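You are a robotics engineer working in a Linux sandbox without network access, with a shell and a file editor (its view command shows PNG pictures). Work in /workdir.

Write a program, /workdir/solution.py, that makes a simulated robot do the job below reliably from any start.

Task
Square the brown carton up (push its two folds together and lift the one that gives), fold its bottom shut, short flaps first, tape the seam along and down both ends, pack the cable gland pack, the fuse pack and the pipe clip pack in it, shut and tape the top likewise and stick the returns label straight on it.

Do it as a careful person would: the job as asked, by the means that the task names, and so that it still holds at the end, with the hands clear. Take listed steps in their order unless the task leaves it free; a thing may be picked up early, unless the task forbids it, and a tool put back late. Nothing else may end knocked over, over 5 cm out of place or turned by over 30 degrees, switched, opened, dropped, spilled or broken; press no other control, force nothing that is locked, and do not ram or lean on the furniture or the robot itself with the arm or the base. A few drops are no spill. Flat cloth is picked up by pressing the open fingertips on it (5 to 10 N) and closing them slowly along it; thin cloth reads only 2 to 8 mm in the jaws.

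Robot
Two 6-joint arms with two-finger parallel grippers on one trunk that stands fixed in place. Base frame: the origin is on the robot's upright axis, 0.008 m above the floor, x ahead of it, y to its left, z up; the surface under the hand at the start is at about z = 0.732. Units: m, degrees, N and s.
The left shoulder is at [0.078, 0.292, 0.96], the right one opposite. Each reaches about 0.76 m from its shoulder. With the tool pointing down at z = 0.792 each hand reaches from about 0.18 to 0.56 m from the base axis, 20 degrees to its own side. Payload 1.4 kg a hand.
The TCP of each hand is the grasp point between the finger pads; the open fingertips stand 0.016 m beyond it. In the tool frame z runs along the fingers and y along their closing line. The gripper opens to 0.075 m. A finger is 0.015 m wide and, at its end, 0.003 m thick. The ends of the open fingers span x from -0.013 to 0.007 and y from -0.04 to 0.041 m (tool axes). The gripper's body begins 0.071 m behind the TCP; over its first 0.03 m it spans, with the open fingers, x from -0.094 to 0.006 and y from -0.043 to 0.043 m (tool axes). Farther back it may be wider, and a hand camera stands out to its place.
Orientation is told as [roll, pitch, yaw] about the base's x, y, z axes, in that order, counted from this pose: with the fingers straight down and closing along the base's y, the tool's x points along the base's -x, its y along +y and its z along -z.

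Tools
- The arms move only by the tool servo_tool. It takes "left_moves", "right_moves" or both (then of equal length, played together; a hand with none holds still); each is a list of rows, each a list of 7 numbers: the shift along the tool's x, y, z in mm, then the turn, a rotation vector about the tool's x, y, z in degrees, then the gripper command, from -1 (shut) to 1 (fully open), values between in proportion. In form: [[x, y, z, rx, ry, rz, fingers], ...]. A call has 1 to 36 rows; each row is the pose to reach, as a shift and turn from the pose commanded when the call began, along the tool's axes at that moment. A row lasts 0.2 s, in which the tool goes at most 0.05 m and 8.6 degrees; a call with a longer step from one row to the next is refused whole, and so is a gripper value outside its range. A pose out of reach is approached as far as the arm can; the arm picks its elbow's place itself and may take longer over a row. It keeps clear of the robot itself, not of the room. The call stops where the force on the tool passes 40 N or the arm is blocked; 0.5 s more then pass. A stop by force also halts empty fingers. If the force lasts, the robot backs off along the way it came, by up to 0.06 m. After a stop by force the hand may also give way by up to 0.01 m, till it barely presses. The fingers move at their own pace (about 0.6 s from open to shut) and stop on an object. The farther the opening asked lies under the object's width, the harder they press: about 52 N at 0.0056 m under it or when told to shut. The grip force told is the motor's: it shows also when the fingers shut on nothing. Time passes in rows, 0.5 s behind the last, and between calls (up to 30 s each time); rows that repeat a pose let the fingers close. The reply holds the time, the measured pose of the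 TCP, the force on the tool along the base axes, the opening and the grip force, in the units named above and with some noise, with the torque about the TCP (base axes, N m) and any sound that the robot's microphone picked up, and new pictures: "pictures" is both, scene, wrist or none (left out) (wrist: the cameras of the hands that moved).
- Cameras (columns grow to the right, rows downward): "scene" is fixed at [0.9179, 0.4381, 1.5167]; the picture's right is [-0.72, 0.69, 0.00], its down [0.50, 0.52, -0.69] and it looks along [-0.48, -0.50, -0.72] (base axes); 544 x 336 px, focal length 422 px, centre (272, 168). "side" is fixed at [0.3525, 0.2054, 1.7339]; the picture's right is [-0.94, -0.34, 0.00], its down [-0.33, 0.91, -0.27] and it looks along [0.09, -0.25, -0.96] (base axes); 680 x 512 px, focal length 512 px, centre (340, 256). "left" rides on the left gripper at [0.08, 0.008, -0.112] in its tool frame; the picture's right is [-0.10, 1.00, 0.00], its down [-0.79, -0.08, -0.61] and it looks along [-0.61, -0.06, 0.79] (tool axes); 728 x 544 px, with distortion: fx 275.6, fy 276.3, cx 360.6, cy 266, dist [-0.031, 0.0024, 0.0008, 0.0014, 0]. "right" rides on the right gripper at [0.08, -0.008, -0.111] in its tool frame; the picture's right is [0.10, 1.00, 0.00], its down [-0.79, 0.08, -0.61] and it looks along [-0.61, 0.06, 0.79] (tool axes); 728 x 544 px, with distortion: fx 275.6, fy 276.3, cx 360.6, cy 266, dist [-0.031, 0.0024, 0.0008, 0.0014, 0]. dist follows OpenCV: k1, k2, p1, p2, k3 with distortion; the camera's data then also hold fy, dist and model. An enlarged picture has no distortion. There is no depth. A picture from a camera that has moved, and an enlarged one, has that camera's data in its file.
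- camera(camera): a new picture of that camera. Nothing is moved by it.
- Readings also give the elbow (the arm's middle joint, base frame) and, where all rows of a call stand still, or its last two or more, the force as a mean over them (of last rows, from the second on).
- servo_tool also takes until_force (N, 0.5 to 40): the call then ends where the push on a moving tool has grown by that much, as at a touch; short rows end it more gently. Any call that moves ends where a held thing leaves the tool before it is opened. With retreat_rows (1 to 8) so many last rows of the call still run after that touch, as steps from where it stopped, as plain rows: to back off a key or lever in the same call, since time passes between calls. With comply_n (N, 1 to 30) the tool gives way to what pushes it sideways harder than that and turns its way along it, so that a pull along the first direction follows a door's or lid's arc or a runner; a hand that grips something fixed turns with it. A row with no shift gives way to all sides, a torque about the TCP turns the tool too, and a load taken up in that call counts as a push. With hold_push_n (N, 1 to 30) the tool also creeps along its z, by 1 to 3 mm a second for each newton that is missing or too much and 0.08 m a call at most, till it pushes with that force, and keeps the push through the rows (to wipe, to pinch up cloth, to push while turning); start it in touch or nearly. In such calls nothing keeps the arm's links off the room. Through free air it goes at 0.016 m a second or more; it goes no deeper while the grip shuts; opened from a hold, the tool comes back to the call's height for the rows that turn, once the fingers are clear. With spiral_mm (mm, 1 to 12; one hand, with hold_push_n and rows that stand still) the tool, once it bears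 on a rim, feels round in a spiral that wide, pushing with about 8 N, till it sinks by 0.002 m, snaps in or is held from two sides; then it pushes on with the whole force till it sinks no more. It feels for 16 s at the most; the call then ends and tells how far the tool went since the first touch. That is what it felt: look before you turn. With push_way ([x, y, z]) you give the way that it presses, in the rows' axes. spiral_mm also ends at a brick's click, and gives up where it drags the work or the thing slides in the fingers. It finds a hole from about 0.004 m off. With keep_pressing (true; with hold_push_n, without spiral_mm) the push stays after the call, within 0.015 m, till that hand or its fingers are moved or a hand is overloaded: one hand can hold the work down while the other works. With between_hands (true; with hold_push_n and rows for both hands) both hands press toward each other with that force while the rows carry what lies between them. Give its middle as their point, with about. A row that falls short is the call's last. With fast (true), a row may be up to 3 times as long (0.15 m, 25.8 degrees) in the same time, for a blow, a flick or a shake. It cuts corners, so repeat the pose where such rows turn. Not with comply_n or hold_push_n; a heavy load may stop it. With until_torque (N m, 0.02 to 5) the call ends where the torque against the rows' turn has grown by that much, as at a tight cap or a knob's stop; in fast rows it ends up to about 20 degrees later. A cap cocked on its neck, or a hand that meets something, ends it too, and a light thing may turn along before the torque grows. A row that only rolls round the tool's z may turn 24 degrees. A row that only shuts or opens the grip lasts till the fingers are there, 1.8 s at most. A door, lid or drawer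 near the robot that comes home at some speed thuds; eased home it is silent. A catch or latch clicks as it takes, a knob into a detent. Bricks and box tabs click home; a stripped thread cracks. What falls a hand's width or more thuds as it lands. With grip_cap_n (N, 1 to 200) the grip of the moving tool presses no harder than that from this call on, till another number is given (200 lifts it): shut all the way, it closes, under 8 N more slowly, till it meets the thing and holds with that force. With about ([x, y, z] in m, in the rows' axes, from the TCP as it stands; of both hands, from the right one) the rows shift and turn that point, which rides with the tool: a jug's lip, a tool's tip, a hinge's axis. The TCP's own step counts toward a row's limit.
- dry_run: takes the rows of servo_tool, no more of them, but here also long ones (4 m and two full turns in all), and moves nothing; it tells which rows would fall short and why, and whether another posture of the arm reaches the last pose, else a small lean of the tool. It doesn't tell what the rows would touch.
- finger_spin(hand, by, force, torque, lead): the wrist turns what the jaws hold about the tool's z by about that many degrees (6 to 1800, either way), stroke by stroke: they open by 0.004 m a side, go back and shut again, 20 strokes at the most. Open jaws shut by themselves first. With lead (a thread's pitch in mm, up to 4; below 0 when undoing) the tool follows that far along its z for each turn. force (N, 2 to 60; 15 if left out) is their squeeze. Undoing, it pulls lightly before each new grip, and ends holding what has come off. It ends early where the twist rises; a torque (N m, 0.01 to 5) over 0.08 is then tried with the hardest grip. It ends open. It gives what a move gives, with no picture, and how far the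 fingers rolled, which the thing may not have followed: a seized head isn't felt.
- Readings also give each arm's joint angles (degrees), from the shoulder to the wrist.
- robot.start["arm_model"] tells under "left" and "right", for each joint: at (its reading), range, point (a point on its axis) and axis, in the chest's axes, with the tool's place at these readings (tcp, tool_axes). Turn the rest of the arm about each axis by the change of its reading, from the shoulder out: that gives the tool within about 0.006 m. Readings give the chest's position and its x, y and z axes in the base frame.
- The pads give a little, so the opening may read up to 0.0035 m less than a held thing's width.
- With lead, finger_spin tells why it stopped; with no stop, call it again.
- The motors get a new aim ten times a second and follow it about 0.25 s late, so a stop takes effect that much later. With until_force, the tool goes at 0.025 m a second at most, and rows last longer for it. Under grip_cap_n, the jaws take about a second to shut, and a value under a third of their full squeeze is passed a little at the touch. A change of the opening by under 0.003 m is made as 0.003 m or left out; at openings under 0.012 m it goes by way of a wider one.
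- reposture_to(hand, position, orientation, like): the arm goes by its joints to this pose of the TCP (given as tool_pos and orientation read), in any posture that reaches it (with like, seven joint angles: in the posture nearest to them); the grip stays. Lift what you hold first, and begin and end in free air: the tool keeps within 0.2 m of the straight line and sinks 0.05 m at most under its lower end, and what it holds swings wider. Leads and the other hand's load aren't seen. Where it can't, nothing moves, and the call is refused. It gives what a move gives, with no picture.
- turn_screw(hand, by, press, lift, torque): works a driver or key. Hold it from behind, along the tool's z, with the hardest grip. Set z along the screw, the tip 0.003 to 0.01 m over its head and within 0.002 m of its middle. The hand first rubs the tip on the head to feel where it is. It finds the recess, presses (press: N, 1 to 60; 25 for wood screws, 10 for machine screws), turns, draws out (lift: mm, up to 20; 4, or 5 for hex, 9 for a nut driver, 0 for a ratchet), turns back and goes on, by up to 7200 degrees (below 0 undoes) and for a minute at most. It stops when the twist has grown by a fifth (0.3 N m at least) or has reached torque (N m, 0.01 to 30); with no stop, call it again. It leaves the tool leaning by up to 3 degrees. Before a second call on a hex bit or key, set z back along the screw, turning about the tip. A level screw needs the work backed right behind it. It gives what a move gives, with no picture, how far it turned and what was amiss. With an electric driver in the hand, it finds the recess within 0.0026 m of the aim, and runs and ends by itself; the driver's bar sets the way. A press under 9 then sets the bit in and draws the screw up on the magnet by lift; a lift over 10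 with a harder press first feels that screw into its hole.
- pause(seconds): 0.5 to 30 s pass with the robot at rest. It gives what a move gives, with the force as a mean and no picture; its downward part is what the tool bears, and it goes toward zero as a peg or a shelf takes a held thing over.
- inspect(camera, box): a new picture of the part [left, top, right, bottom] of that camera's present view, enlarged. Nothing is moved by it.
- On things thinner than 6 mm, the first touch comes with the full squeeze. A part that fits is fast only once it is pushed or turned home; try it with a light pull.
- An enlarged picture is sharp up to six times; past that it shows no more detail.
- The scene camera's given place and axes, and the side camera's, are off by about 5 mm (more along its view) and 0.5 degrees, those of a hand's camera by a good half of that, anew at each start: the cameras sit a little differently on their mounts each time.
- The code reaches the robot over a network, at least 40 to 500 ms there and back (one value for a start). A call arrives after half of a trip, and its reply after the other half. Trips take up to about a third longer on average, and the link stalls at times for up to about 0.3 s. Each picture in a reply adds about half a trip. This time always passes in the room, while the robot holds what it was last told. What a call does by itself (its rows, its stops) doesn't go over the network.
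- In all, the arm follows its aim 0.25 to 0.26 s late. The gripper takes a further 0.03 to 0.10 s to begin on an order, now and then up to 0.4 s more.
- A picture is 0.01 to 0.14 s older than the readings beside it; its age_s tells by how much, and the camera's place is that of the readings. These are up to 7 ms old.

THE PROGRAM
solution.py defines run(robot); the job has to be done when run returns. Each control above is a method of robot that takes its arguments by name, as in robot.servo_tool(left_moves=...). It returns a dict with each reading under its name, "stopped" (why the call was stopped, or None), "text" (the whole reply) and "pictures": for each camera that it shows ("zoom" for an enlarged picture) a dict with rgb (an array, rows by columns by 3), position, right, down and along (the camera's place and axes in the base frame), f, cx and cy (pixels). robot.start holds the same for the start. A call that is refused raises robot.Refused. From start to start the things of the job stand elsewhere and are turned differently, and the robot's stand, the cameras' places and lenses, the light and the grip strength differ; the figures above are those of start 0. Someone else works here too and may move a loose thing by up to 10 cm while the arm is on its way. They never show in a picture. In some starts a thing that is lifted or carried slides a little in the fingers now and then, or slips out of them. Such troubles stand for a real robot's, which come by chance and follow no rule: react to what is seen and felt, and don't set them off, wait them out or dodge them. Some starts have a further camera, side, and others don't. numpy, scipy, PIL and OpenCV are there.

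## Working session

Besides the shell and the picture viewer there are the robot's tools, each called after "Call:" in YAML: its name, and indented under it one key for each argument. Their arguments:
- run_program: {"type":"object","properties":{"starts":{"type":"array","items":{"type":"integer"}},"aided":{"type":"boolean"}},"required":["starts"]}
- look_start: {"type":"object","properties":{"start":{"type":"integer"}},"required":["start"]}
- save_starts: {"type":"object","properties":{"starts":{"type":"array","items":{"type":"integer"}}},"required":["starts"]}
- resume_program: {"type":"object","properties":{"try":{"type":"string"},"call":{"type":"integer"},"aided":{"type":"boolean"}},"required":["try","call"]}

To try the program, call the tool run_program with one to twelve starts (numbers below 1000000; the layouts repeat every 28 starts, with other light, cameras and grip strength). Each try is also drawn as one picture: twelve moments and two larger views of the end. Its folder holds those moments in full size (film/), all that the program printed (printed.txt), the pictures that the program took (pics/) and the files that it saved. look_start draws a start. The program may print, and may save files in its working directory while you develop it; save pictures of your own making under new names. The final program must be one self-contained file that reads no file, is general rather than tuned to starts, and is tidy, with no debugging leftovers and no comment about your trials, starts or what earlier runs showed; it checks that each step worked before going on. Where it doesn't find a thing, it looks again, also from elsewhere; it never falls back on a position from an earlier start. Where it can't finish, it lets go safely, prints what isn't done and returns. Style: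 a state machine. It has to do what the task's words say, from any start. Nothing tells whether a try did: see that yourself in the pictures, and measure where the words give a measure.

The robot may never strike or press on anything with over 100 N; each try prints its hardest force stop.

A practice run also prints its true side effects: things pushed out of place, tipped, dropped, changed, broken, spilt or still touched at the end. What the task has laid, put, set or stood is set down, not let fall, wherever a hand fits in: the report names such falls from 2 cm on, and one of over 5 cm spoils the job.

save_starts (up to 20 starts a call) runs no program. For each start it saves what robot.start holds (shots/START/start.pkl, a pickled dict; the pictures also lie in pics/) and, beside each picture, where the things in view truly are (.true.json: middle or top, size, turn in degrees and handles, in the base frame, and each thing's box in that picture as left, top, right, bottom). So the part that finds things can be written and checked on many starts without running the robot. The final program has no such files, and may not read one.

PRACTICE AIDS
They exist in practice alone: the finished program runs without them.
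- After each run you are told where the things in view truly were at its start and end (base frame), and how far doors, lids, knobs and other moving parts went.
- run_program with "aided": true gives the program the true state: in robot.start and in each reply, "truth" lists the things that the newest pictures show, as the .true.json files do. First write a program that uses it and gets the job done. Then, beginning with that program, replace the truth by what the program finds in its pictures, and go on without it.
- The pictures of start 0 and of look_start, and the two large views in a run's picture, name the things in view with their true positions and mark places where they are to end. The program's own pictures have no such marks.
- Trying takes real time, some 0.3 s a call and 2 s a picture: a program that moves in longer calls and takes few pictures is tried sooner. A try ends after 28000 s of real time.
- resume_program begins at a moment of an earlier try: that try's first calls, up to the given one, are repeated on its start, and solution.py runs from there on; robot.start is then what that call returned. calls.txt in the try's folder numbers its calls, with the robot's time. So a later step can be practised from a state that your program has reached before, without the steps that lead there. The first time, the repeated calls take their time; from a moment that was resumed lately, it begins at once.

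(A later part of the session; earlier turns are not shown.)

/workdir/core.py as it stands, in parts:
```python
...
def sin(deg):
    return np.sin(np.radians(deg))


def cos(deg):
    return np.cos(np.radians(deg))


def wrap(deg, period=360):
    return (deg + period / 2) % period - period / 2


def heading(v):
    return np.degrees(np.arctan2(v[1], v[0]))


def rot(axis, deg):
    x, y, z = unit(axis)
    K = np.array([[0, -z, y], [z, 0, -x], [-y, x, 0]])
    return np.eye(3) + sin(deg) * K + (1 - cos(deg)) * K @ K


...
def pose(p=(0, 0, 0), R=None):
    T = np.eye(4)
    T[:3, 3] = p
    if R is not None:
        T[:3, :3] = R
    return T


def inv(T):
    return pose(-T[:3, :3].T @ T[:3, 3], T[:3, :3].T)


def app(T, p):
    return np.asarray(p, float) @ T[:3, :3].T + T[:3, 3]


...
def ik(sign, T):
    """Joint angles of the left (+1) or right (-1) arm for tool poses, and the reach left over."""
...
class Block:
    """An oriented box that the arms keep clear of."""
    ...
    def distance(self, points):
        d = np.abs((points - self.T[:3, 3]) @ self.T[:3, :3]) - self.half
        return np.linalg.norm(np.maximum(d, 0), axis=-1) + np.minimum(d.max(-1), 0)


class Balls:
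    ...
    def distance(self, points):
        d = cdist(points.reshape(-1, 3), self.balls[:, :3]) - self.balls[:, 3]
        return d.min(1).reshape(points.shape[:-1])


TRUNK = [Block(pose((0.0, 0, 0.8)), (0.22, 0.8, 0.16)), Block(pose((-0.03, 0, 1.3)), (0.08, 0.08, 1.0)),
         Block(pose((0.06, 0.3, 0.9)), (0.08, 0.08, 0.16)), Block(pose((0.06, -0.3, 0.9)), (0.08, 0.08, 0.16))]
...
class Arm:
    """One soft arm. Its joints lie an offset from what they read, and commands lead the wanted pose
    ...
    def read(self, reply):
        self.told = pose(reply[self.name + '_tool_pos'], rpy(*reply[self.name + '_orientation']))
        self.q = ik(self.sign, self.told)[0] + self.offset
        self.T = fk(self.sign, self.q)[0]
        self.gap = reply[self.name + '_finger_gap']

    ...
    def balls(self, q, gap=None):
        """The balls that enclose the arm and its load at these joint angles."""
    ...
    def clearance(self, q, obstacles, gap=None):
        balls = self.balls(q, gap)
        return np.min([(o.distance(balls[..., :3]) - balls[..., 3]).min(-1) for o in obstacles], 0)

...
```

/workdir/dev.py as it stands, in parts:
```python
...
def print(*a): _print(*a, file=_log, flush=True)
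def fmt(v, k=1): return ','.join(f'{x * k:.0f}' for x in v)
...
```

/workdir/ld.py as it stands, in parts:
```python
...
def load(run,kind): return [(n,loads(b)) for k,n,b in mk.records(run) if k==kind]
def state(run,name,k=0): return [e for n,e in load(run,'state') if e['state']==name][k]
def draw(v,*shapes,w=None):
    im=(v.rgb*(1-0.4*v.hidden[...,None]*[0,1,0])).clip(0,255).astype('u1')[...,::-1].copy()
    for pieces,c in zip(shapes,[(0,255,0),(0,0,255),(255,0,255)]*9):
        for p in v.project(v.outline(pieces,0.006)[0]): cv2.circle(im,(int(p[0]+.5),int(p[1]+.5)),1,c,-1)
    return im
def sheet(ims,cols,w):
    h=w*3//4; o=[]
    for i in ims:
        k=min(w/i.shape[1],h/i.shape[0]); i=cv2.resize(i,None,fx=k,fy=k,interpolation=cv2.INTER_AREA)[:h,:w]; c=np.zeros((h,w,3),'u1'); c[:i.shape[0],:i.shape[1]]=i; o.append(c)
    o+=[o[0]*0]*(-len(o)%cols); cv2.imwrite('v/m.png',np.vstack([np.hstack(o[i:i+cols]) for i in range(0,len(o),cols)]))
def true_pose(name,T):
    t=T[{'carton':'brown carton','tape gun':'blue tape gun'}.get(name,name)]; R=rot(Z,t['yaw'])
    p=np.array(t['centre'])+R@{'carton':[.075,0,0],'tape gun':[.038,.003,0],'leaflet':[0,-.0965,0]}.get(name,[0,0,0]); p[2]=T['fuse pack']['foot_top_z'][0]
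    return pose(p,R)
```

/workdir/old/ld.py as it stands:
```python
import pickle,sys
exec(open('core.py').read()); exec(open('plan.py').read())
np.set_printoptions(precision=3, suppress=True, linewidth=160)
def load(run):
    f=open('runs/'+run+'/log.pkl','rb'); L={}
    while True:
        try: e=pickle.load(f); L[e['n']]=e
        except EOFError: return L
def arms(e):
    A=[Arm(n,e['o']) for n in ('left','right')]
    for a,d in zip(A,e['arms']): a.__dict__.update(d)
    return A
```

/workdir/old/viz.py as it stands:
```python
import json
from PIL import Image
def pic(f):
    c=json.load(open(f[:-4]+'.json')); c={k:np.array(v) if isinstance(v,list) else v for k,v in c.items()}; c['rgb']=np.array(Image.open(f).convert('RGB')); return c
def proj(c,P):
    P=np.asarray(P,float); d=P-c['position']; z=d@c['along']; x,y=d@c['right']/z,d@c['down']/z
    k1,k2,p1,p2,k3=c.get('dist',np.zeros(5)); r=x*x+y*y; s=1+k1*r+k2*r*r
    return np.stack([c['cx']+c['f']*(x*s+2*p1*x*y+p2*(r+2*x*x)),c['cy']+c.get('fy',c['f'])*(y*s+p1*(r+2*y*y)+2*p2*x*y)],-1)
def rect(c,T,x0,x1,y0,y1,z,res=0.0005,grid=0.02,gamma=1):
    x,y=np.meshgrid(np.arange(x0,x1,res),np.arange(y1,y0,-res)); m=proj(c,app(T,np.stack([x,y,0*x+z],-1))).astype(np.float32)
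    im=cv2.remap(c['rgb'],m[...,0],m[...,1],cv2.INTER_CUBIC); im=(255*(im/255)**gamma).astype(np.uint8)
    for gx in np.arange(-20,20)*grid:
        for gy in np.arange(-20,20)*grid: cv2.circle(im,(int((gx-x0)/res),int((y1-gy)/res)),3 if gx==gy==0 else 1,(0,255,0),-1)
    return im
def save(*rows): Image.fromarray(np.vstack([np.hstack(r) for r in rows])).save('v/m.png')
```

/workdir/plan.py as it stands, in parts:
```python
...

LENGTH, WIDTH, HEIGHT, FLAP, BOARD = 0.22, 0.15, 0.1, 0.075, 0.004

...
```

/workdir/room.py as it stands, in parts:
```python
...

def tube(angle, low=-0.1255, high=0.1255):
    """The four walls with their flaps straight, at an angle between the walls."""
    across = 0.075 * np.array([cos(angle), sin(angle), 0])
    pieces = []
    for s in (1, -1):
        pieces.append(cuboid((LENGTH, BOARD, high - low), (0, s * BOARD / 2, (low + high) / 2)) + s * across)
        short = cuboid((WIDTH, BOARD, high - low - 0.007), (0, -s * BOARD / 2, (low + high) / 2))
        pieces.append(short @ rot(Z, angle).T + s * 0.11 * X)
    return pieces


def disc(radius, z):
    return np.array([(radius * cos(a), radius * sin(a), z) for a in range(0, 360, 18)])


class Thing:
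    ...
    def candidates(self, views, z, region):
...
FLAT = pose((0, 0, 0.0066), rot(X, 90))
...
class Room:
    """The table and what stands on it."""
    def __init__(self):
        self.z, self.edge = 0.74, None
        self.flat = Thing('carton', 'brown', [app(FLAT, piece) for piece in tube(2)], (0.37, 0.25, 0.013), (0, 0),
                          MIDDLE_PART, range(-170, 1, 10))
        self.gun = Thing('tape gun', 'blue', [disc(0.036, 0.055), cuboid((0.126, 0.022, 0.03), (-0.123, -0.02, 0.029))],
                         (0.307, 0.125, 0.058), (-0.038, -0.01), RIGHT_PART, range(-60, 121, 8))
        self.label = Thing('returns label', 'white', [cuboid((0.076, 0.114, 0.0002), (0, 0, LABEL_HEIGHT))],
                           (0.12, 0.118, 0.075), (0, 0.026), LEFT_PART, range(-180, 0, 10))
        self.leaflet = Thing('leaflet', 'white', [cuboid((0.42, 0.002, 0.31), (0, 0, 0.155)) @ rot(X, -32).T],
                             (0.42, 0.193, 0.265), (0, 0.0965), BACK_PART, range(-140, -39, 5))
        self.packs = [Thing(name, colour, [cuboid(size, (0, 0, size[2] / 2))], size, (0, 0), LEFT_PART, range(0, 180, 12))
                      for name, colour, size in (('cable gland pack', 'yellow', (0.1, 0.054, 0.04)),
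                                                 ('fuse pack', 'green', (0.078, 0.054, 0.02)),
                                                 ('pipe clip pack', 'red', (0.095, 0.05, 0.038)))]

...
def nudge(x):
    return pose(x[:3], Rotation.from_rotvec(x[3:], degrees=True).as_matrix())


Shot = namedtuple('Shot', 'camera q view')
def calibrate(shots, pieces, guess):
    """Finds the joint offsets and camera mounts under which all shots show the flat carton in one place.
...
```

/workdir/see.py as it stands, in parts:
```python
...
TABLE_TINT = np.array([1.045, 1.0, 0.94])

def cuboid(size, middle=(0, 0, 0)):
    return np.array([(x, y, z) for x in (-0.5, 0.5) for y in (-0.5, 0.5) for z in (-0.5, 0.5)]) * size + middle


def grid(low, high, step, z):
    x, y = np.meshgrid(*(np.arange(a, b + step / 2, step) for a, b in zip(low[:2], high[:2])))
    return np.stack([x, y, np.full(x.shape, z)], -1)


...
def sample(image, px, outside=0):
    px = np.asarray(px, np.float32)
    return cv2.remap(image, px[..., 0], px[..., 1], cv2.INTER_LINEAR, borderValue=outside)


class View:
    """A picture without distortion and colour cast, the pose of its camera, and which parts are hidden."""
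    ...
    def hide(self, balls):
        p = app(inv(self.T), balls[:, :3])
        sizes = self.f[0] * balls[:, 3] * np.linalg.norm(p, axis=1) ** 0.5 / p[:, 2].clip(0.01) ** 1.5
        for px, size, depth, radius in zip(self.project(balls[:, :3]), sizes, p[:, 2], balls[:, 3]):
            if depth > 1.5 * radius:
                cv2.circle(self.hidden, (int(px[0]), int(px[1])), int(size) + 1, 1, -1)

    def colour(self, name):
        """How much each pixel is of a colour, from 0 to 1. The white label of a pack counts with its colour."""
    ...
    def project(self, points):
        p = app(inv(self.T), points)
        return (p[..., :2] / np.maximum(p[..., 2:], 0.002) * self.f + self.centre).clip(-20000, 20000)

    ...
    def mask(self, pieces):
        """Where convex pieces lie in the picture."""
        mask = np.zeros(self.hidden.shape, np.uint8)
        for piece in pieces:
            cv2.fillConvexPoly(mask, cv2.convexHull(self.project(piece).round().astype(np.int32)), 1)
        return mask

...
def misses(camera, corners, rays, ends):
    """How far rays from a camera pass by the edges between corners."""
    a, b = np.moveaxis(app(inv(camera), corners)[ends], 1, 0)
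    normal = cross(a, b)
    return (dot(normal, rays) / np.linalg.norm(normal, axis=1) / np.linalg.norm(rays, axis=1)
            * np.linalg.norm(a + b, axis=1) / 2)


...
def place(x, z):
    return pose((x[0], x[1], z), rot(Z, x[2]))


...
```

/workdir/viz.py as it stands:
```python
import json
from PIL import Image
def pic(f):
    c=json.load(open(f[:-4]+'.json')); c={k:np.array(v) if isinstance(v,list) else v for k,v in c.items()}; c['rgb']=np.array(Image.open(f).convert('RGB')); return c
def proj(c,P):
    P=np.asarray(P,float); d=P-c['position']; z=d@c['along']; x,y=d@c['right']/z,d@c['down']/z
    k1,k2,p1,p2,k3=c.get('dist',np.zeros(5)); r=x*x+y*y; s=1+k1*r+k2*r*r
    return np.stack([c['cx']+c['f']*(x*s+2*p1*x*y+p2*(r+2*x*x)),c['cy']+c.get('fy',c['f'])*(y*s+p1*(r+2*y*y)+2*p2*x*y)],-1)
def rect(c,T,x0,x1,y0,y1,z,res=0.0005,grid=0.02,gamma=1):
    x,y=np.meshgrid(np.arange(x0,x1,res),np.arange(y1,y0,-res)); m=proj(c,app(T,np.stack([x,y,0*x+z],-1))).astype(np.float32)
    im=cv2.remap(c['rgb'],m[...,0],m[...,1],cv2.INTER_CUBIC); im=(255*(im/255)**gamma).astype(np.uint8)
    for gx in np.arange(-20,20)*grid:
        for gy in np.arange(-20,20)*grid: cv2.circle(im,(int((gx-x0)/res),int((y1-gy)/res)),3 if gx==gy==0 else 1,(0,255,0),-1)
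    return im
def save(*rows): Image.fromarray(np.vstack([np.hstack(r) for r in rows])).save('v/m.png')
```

```bash
cd /workdir; grep -E '^[=!]' runs/064*/log.txt | cut -c6-200
```

```text
064_start20/log.txt:= 0 survey 0s wall 2  @435,-19,749 y-68 t0
064_start20/log.txt:= 6 measure 6s wall 2  @435,-19,749 y-68 t0
064_start20/log.txt:= 52 lay_out 86s wall 2  @435,-19,749 y-68 t0
064_start20/log.txt:= end 52 86s wall 2  @435,-19,749 y-68 t0
064_start24/log.txt:= 0 survey 0s wall 2  @454,-152,750 y-105 t0
064_start24/log.txt:= 6 measure 7s wall 2  @454,-152,750 y-105 t0
064_start24/log.txt:= 52 lay_out 89s wall 2  @454,-152,750 y-105 t0
064_start24/log.txt:= end 52 89s wall 2  @454,-152,750 y-105 t0
064_start27/log.txt:= 0 survey 0s wall 2  @542,-238,752 y-95 t0
064_start27/log.txt:!SETBACK 10 the carton is not to be seen ['survey:977']
064_start27/log.txt:= end 10 12s wall 2  @542,-238,752 y-95 t0
064_start8/log.txt:= 0 survey 0s wall 2  @317,-51,751 y-118 t0
064_start8/log.txt:= 6 measure 6s wall 2  @317,-51,751 y-118 t0
064_start8/log.txt:!SHORT 43 right row 9 (row 9: the arm would meet the robot's body; short by 0.005 m and 5.0 degrees)
064_start8/log.txt:!SETBACK 43 the right arm met something on its way ['measure:993', 'travel:412']
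064_start8/log.txt:= end 43 50s wall 2  @317,-51,751 y-118 t0
```

```bash
cd /workdir && cat > chk.py <<'EOF'
exec(open('ld.py').read())
for run in sys.argv[1:]:
    e=state(run,'lay_out'); j=e['job']; r=j.room; o=[]
    for th in [r.flat,r.gun,r.label]+r.packs:
        try: P=true_pose(th.name,e['truth']); o.append('%s %s %.1f'%(th.name[:5],fmt(th.T[:3,3]-P[:3,3],1000),wrap(heading(th.T[:,0])-heading(P[:,0]),180 if th in r.packs else 360)))
        except KeyError: o.append('gun? '+fmt(th.T[:2,3],1000)+' %.0f'%heading(th.T[:,0]))
    print(run,' | '.join(o),'edge',fmt(r.edge[:2,3],1000),'%.0f'%heading(r.edge[:,0]),'leaf',fmt(r.leaflet.T[:2,3],1000),'%.0f'%heading(r.leaflet.T[:,0]))
EOF
python3 chk.py 064_start20 064_start24; cat > t.py <<'EOF'
exec(open('ld.py').read())
ims=[]
V=[e['view'] for n,e in load('064_start27','view')][:4]; r=Room()
print([th.candidates(V,.74,th.region) for th in (r.flat,r.leaflet)],[v.gains for v in V])
ims+=[draw(v) for v in V]+[np.dstack([v.colour('brown')*255]*3).astype('u1') for v in V]
r=state('064_start24','lay_out')['job'].room; V=[e['view'] for n,e in load('064_start24','view')][4:]
for v in [V[0],V[1],V[11],V[12],V[15],V[17],V[22],V[23]]: ims.append(draw(v,*[[app(t.T,p) for p in t.pieces] for t in [r.flat,r.leaflet,r.gun,r.label]+r.packs],[app(r.edge,cuboid((0.001,1,0.001)))]))
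sheet(ims,4,480)
n,e=load('064_start8','move')[-1]; a=e['arms'][1]; print(a.q,a.T[:3,3]); b=a.balls(a.q); d=np.array([o.distance(b[:,:3])-b[:,3] for o in TRUNK]); print(d.min(1),d.argmin(1),b[d.min(0).argmin()])
a0=load('064_start8','move')[-2][1]['arms'][1]; print(a0.q,a.clearance(np.linspace(a0.q,a.q,12),TRUNK))
EOF
python3 t.py
```

```text
064_start20 carto -10,7,-2 1.2 | tape  -14,12,-2 4.6 | retur -18,11,-2 0.8 | cable -16,9,-2 -1.1 | fuse  -18,9,-2 1.2 | pipe  -19,14,-2 1.8 edge 217,58 15 leaf 681,183 -76
064_start24 carto 0,7,-1 1.6 | tape  8,18,-1 6.6 | retur -7,17,-1 1.3 | cable -8,11,-1 1.9 | fuse  -6,12,-1 0.5 | pipe  -11,16,-1 0.8 edge 277,-44 -9 leaf 730,-268 -96
[[(np.float64(0.18558388181252056), array([   0.535,   -0.315, -100.   ]))], [(np.float64(0.2241300107403235), array([  0.811,  -0.409, -95.   ])), (np.float64(0.10814493089108854), array([   0.431,   -0.179, -110.   ])), (np.float64(0.0782017959635469), array([  0.641,   0.281, -60.   ]))]] [array([1.061, 1.145, 1.484], dtype=float32), array([0.87 , 0.936, 1.204], dtype=float32), array([1.182, 1.336, 1.92 ], dtype=float32), array([0.986, 1.05 , 1.314], dtype=float32)]
[ 48.695 -56.745 139.46   63.394  91.662  21.715] [ 0.14  -0.191  0.973]
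[0.084 0.161 0.427 0.031] [ 0 22 28 37] [ 0.025 -0.269  1.028  0.017]
[ 58.525 -62.664 143.517  70.569  98.799  86.496] [0.026 0.028 0.028 0.028 0.028 0.029 0.03  0.032 0.034 0.035 0.032 0.031]
```

View /workdir/v/m.png

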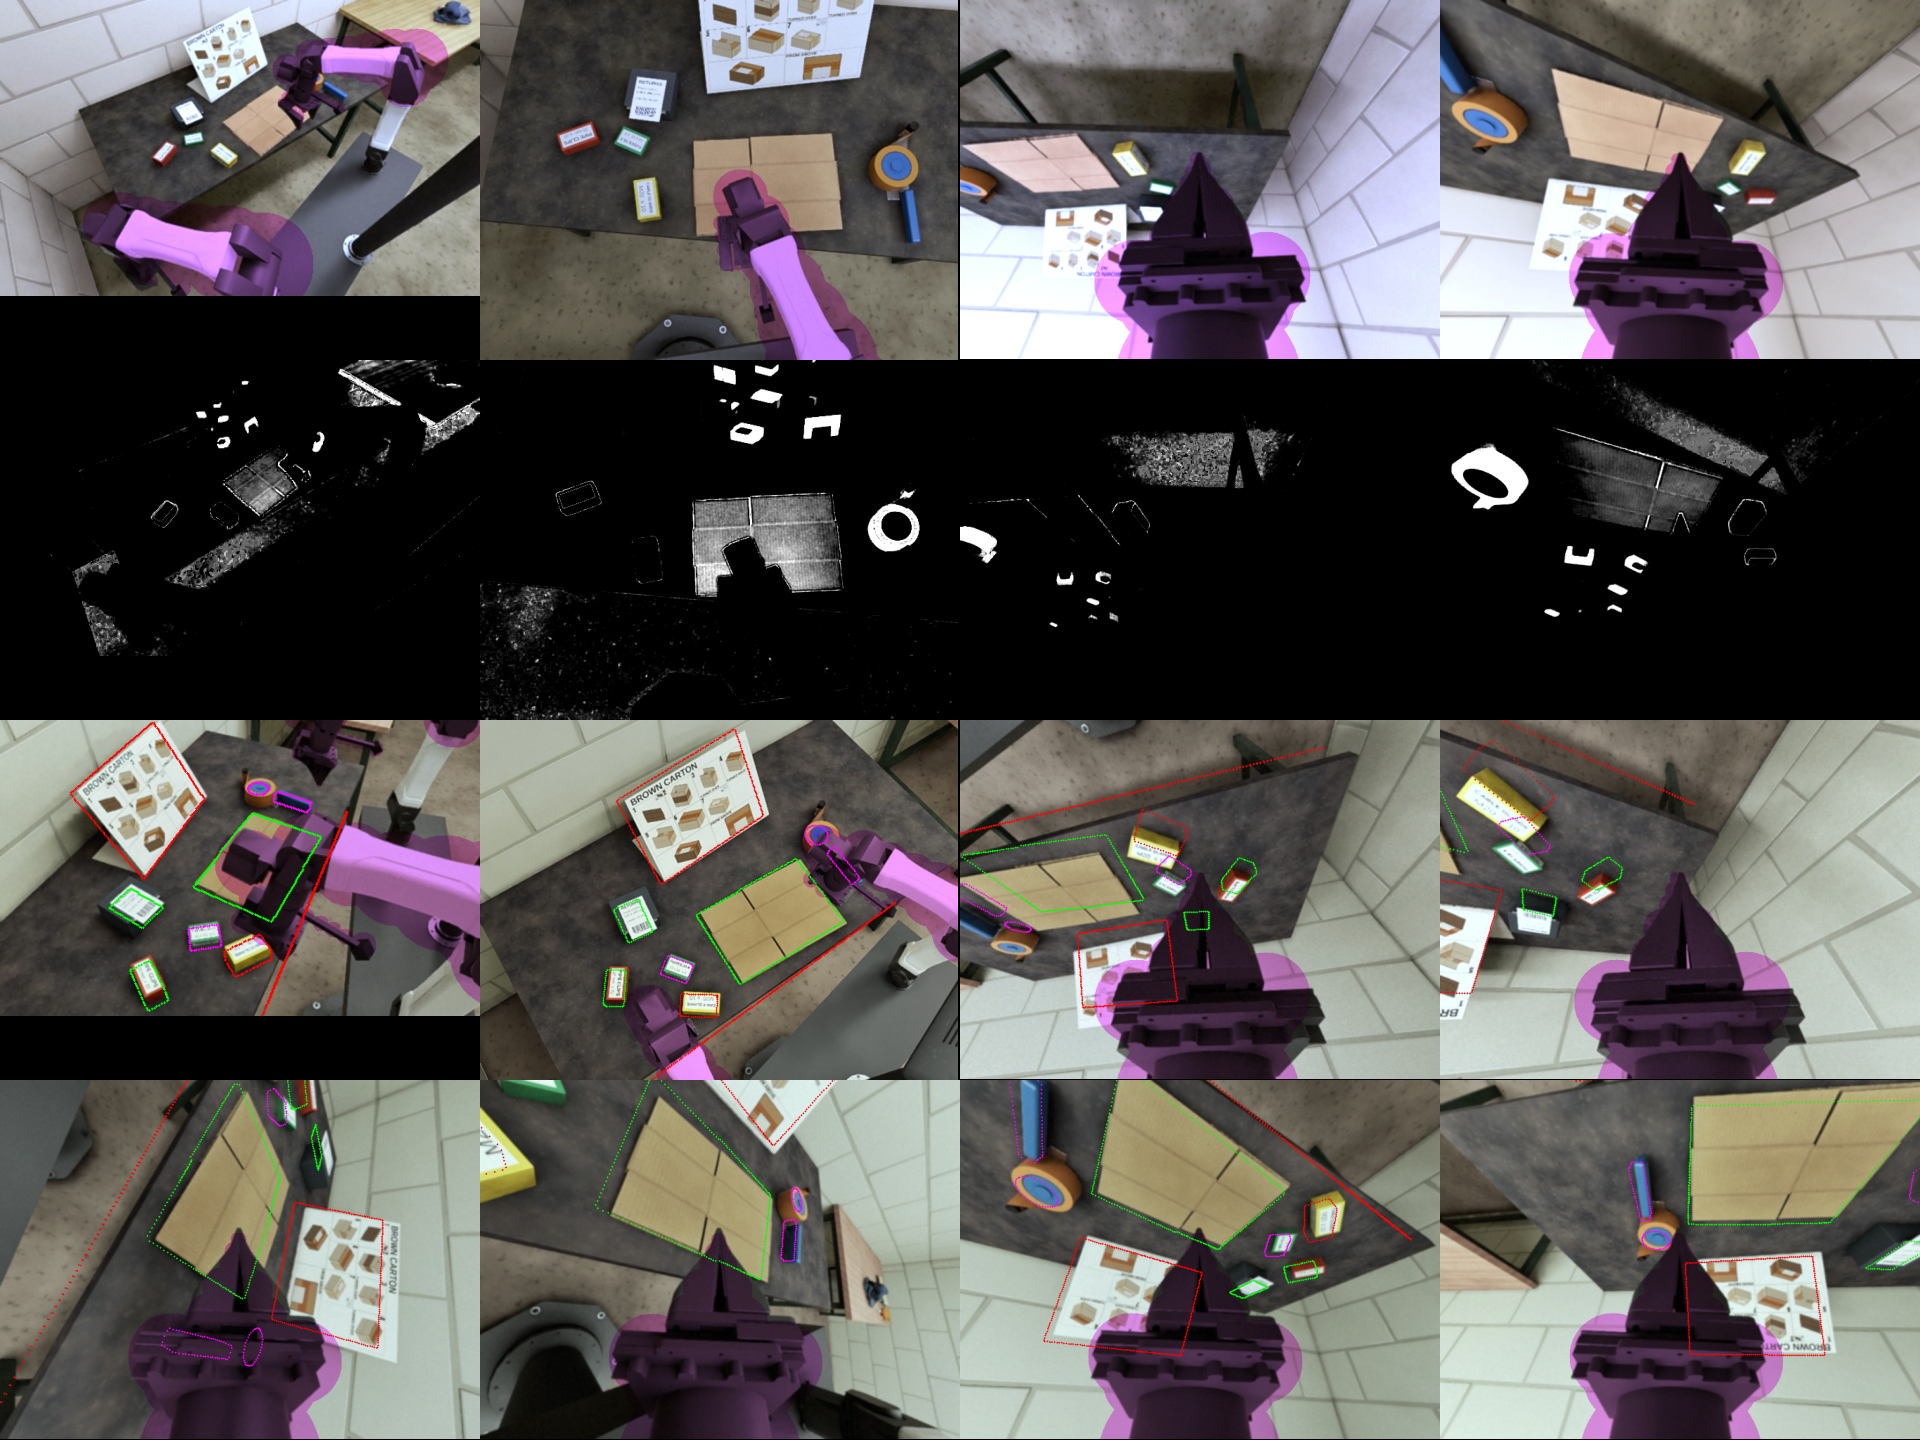

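```bash
cd /workdir && cat > t.py <<'EOF'
exec(open('ld.py').read()); import json
R=[]
for s in range(32):
    T={t['name']:t for f in glob.glob(f'shots/{s}/pics/*.true.json') for t in json.load(open(f))['things']}
    d=pickle.load(open(f'shots/{s}/start.pkl','rb')); A=[Arm(n,d) for n in ('left','right')]
    if 'brown carton' not in T: continue
    for cam,p in d['pictures'].items():
        v=View(p)
        for a in A: v.hide(a.balls(a.q))
        raw=v.rgb/v.gains; m=v.mask([app(true_pose('carton',T),cuboid((.3,.18,0)))])>v.hidden
        m2=v.mask([cuboid((.1,.1,0),T['returns label']['centre'])])>v.hidden
        if m.sum()>200 and m2.sum()>50: R.append([60*TABLE_TINT/v.gains,np.median(raw[m],0),np.percentile(raw[m2],90,axis=0),[s]*3])
R=np.array(R)
for name,f in [('id',lambda v:v)]+[('exp%.1f'%p,lambda v,p=p:255*(-np.log(1-(v/258)**p))**(1/p)) for p in (1,1.5,2.2,4)]+[('rein%.1f'%p,lambda v,p=p:v/(1-(v/262)**p)**(1/p)) for p in (1.5,2.2,4)]:
    l=np.log(f(R[:,:3])+6); w=l[...,0]-l[...,2]; d=w[:,1]-w[:,0]; print(name,d.mean().round(2),(d.std()/d.mean()).round(3),np.percentile(d,[0,3,97,100]).round(2),np.polyfit(w[:,0],w[:,1],1).round(2),np.corrcoef(d,R[:,1,0])[0,1].round(2))
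print(R[R[:,3,0]==27].reshape(-1,12)[:,:9].round()); print(R[R[:,3,0]==8].reshape(-1,12)[:,:9].round())
l=np.log(R[:,:3]+6); w=l[...,0]-l[...,2]; print([(int(s),(w[R[:,3,0]==s,1]-w[R[:,3,0]==s,0]).round(2).tolist()) for s in (0,1,2,3,4,5,6,7,8,9,10)])
a=l[...,0]-l[...,1]; print(np.percentile(a[:,1]-a[:,0],[0,3,50,97,100]),np.percentile(R[:,1,1]/R[:,0,1],[0,3,50,97,100]))
EOF
python3 t.py
cat > cal3.py <<'EOF'
exec(open('ld.py').read())
def small(v): return nudge(v)
def exact(T):
    ref={'':(0,0),' left wall':(-.035,0),' back wall':(.15,0),' right wall':(.185,0)}
    for e,s in (('top',1),('bottom',-1)): ref.update({' front %s flap'%e:(0,s*.088),' back %s flap'%e:(.15,s*.088),' left %s flap'%e:(-.035,s*.0845),' right %s flap'%e:(.185,s*.0845)})
    a=np.array([(*v,0) for k,v in ref.items() if 'brown carton'+k in T])-[.075,0,0]; b=np.array([T['brown carton'+k]['centre'] for k in ref if 'brown carton'+k in T])
    r=least_squares(lambda x:(app(place(x,0),a)-b)[:,:2].ravel(),[*b.mean(0)[:2],T['brown carton']['yaw']]); return np.r_[r.x,T['brown carton']['centre'][2]-.002]
DATA={}
old=pickle.load(open('cal.pkl','rb'))
for s,L in old.items():
    f=open('runs/063_start%d/log.pkl'%s,'rb'); T=None
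    try:
        while True: T=pickle.load(f)['truth']
    except EOFError: pass
    corners=app(L[0],np.concatenate(tube(2))); V=[]
    for d in L[1:]:
        ok=np.abs(misses(d['T'],corners,d['rays'],d['ends']))<.0015
        if ok.sum()>0.55*d['n']: V.append(dict(sign=d['sign'],q=ik(d['sign'],d['tool'])[0],M=inv(d['tool'])@d['T0'],rays=d['rays'][ok],ends=d['ends'][ok],lead=d['lead'],T=d['T']))
    DATA[s]=exact(T),V
P0=np.concatenate(Room().flat.pieces)
if __name__=='__main__':
    import collections
    E=collections.defaultdict(list)
    for s,(x,V) in DATA.items():
        c=app(old[s][0],np.concatenate(tube(2)))
        for d in old[s][1:]:
            for m,e in zip(misses(d['T'],c,d['rays'],d['ends']),d['ends']): E[tuple(e)].append(m)
    for e,m in sorted(E.items()):
        if len(m)>60: print(fmt(P0[e[0]],1000),'>',fmt(P0[e[1]],1000),len(m),(1000*np.percentile(m,[15,50,85])).round(1))
EOF
python3 cal3.py
```

```text
id 0.38 0.19 [0.08 0.24 0.51 0.53] [0.58 0.44] -0.26
exp1.0 0.65 0.156 [0.41 0.49 0.88 1.11] [0.87 0.67] 0.45
exp1.5 0.54 0.156 [0.3  0.4  0.73 0.88] [0.78 0.57] 0.32
exp2.2 0.47 0.161 [0.21 0.36 0.62 0.72] [0.71 0.51] 0.18
exp4.0 0.41 0.174 [0.13 0.28 0.55 0.57] [0.63 0.46] -0.04
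rein1.5 0.73 0.184 [0.5  0.55 0.99 1.54] [1.04 0.72] 0.68
rein2.2 0.57 0.174 [0.35 0.43 0.78 1.11] [0.86 0.59] 0.53
rein4.0 0.43 0.171 [0.17 0.32 0.58 0.71] [0.68 0.48] 0.17
[[ 59.  52.  38. 189. 153. 102. 242. 246. 231.]
 [ 53.  45.  29. 199. 154. 107. 132. 113.  90.]
 [ 72.  64.  47. 195. 156. 102. 251. 252. 230.]]
[[ 64.  65.  63. 188. 155. 109. 254. 254. 254.]
 [ 73.  75.  75. 200. 167. 119. 255. 255. 255.]
 [ 61.  58.  61. 163. 127.  97. 227. 215. 227.]
 [ 66.  68.  62. 175. 151. 101. 243. 247. 227.]]
[(0, [0.4, 0.36, 0.37, 0.38]), (1, [0.3, 0.22, 0.25, 0.3]), (2, [0.38, 0.37, 0.39]), (3, [0.34, 0.4, 0.41, 0.38]), (4, [0.39, 0.35, 0.39]), (5, [0.31, 0.32, 0.36]), (6, [0.35, 0.34, 0.39]), (7, [0.39, 0.37, 0.36, 0.46]), (8, [0.52, 0.52, 0.49, 0.47]), (9, [0.43, 0.33, 0.45]), (10, [0.5, 0.49, 0.49, 0.46])]
[0.06  0.081 0.135 0.196 0.203] [1.98  2.063 2.535 3.271 3.726]
-35,126,9 > 185,126,9 188 [-1.1 -0.1  0.7]
-35,126,13 > 185,126,13 3061 [-0.3 -0.1  0.1]
185,126,9 > 185,-126,9 149 [-3.2 -0.1  1.5]
185,-126,9 > -35,-126,9 1111 [-0.4 -0.   0.5]
185,126,13 > 185,-126,13 3171 [-0.4  0.3  2.3]
185,-126,13 > -35,-126,13 1571 [-0.5 -0.1  0.2]
185,122,5 > 185,-122,5 240 [-1.4  0.4  3.2]
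185,-122,5 > 35,-122,-0 436 [-1.2 -0.2  0.6]
185,122,9 > 185,-122,9 382 [-2.8 -0.3  2.3]
-185,126,-0 > 35,126,-0 236 [-1.2  0.1  1.2]
-185,-126,-0 > -185,126,-0 1142 [-0.5  0.6  4. ]
-185,126,4 > 35,126,4 1044 [-1.6 -0.3  0.5]
-185,-126,4 > -185,126,4 858 [-2.8 -0.3  1.6]
35,-126,-0 > -185,-126,-0 1451 [-0.4  0.   0.5]
35,-126,4 > -185,-126,4 903 [-1.  -0.   0.6]
-185,-122,4 > -185,122,4 479 [-1.6 -0.2  2.6]
-185,122,8 > -35,122,13 1726 [-0.1  0.1  0.4]
-185,-122,8 > -185,122,8 1889 [-0.8  0.4  2.7]
-35,-122,13 > -185,-122,8 588 [-1.   0.1  0.6]
```

```bash
cd /workdir && cat > t.py <<'EOF'
exec(open('cal3.py').read().split("if __name__")[0]); exec(open('viz.py').read())
ims=[]
for s in (13,7):
    fs=[f for f in sorted(glob.glob('runs/063_start%d/pics/*t.png'%s)) if '/000_' not in f]; C=old[s][0]@inv(FLAT)
    k=np.argmin([np.linalg.norm(d['T'][:2,3]-C[:2,3]) for d in old[s][1:]]); v=View(pic(fs[k]),[1,1,1]); v.T=old[s][1+k]['T']; print(app(inv(C),v.T[:3,3]))
    g=grid((-.2,-.14),(.2,.14),.0004,0.011); g[...,2]=np.interp(g[...,0],[-.185,-.035],[.008,.013])
    im=sample(v.rgb,v.project(app(C,g))).astype('u1')
    for x in (-.185,-.035,.185):
        for y in (-.1255,-.05,0,.05,.1255): cv2.circle(im,(int((x+.2)/.0004),int((y+.14)/.0004)),2,(0,255,0),-1)
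    ims.append(im)
save(ims)
EOF
python3 t.py
```

```text
[ 0.065 -0.054  0.393]
[-0.058  0.026  0.327]
```

View /workdir/v/m.png

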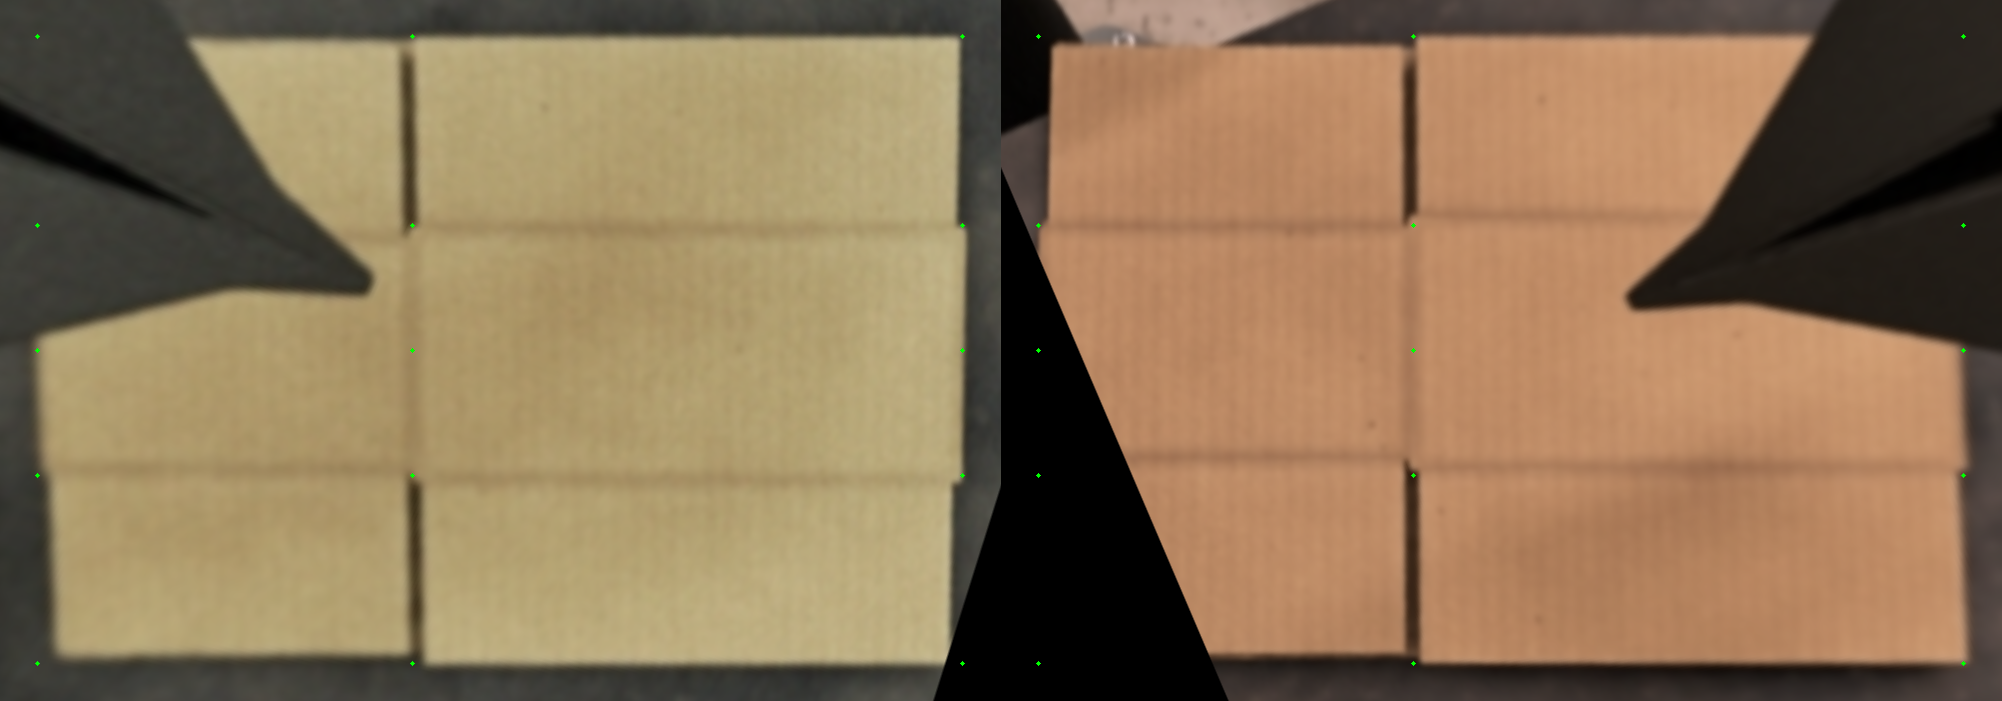

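```bash
cd /workdir && python3 - <<'EOF'
s=open('plan.py').read()
i=s.index('LENGTH, WIDTH, HEIGHT')
s=s[:i]+'''LENGTH, WIDTH, FLAP, BOARD, SLOT = 0.22, 0.15, 0.075, 0.004, 0.005
OPENED, SHUT = (0, 0, 0, 0), (90, 90, 90, 90)


def cuboid(size, middle=(0, 0, 0)):
    return np.array([(x, y, z) for x in (-0.5, 0.5) for y in (-0.5, 0.5) for z in (-0.5, 0.5)]) * size + middle


def flap_frame(B, side, angle=0.0, corner=90.0):
    """The frame of an upper flap: origin on its hinge, z toward its edge, x out of its outer face. B is the
    carton's frame, with x along the seam toward the right. Sides count from there: 0 and 2 are the short ones."""
    if side % 2:
        hinge = pose((0.075 * cos(corner), 0.075 * sin(corner), 0.0505), rot(Z, 90))
    else:
        hinge = pose((0.11, 0, 0.047), rot(Z, corner - 90))
    return B @ np.diag([-1, -1, 1, 1] if side > 1 else [1] * 4) @ hinge @ pose((BOARD / 2, 0, 0), rot(Y, -angle))


def carton_pieces(B, upper=OPENED, lower=OPENED, corner=90.0):
    """The corners of the walls and flaps."""
    pieces = []
    for side in range(4):
        span, height = (LENGTH, 0.101) if side % 2 else (WIDTH, 0.094)
        pieces.append(app(flap_frame(B, side, 0, corner), cuboid((BOARD, span, height), (0, 0, -height / 2))))
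        flap = cuboid((BOARD, span - SLOT, FLAP), (0, 0, FLAP / 2))
        pieces.append(app(flap_frame(B, side, upper[side], corner), flap))
        pieces.append(app(flap_frame(B @ np.diag([1, 1, -1, 1]), side, lower[side], corner), flap))
    return pieces


def carton_blocks(B, angles=OPENED):
    """Walls and upper flaps of the standing carton. A flap whose angle is None is left out."""
    blocks = []
    for side, angle in enumerate(angles):
        span = LENGTH if side % 2 else WIDTH
        blocks.append(Block(flap_frame(B, side), (BOARD, span, 0.175), (0, 0, -0.0875)))
        if angle is not None:
            blocks.append(Block(flap_frame(B, side, angle), (BOARD, span, FLAP), (0, 0, FLAP / 2)))
    return blocks
'''
open('plan.py','w').write(s)
s=open('see.py').read()
s=s[:s.index('def cuboid')]+s[s.index('def grid'):]
open('see.py','w').write(s)
s=open('room.py').read()
s=s[:s.index('def tube')]+s[s.index('def disc'):]
s=s.replace("[app(FLAT, piece) for piece in tube(2)]","carton_pieces(FLAT, corner=2)")
open('room.py','w').write(s)
s=open('ld.py').read()
s+='''def exact(T):
    ref={'':(0,0),' left wall':(-.035,0),' back wall':(.15,0),' right wall':(.185,0)}
    for e,s in (('top',1),('bottom',-1)): ref.update({' front %s flap'%e:(0,s*.088),' back %s flap'%e:(.15,s*.088),' left %s flap'%e:(-.035,s*.0845),' right %s flap'%e:(.185,s*.0845)})
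    a=np.array([(*v,0) for k,v in ref.items() if 'brown carton'+k in T])-[.075,0,0]; b=np.array([T['brown carton'+k]['centre'] for k in ref if 'brown carton'+k in T])
    r=least_squares(lambda x:(app(place(x,0),a)-b)[:,:2].ravel(),[*b.mean(0)[:2],T['brown carton']['yaw']]); return np.r_[r.x,T['brown carton']['centre'][2]-.002]
'''
open('ld.py','w').write(s)
EOF
cat > cal3.py <<'EOF'
exec(open('ld.py').read()); exec(open('viz.py').read())
def shots_of(run):
    if run.startswith('063'):
        f=open('runs/%s/log.pkl'%run,'rb'); L={}
        try:
            while True: e=pickle.load(f); L[e['n']]=e
        except EOFError: pass
        calls=[l.split() for l in open('runs/%s/calls.txt'%run)]; ns=[int(c[0]) for c in calls if c[-1]=='camera' and int(c[0]) in L]
        fs=[f for f in sorted(glob.glob('runs/%s/pics/*t.png'%run)) if '/000_' not in f]; S=[Shot('scene',None,View(pic('runs/%s/pics/003_scene.png'%run)))]
        for f,n in zip(fs,ns):
            cam=f.split('_')[-1][:-4]; v=View(pic(f),View(pic('runs/%s/pics/000_%s.png'%(run,cam))).gains); a=Arm(cam,L[n]['o']); v.hide(a.balls(a.q)); v.lead=L[n]['arms'][cam=='right']['lead']; S.append(Shot(cam,a.q,v))
        return S,e['truth']
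    n0=[n for n,e in load(run,'state') if e['state']=='measure'][0]; S=[]
    for n,e in load(run,'view'):
        a={a.name:a for a in e['arms']}.get(e['camera'])
        if n>n0: S.append(Shot(e['camera'],a and a.q,e['view'])); e['view'].lead=a and a.lead
    return S,e['truth']
RUNS=['063_start%d'%s for s in (1,7,13,22)]+['064_start20','064_start24']
if __name__=='__main__':
  for run in RUNS:
    S,T=shots_of(run); x0=exact(T); t0=time.time()
    try: o,m,x=calibrate(S,Room().flat.pieces,x0+[.005,-.005,2,.004])
    except Setback as e: print(e); continue
    print(run,((x-x0)*[1e3,1e3,1,1e3]).round(1),*[v.round(1) for v in o.values()],*[fmt(m[c][:3,3],1000) for c in ('left','right')],'%.0fs'%(time.time()-t0))
EOF
python3 cal3.py
```

```text
the pictures do not agree on where the carton liesTraceback (most recent call last):
  File "/workdir/cal3.py", line 21, in <module>
    S,T=shots_of(run); x0=exact(T); t0=time.time()
        ~~~~~~~~^^^^^
  File "/workdir/cal3.py", line 9, in shots_of
    fs=[f for f in sorted(glob.glob('runs/%s/pics/*t.png'%run)) if '/000_' not in f]; S=[Shot('scene',None,View(pic('runs/%s/pics/003_scene.png'%run)))]
                                                                                                                ~~~^^^^^^^^^^^^^^^^^^^^^^^^^^^^^^^^^^
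  File "<string>", line 4, in pic
FileNotFoundError: [Errno 2] No such file or directory: 'runs/063_start7/pics/003_scene.json'
```

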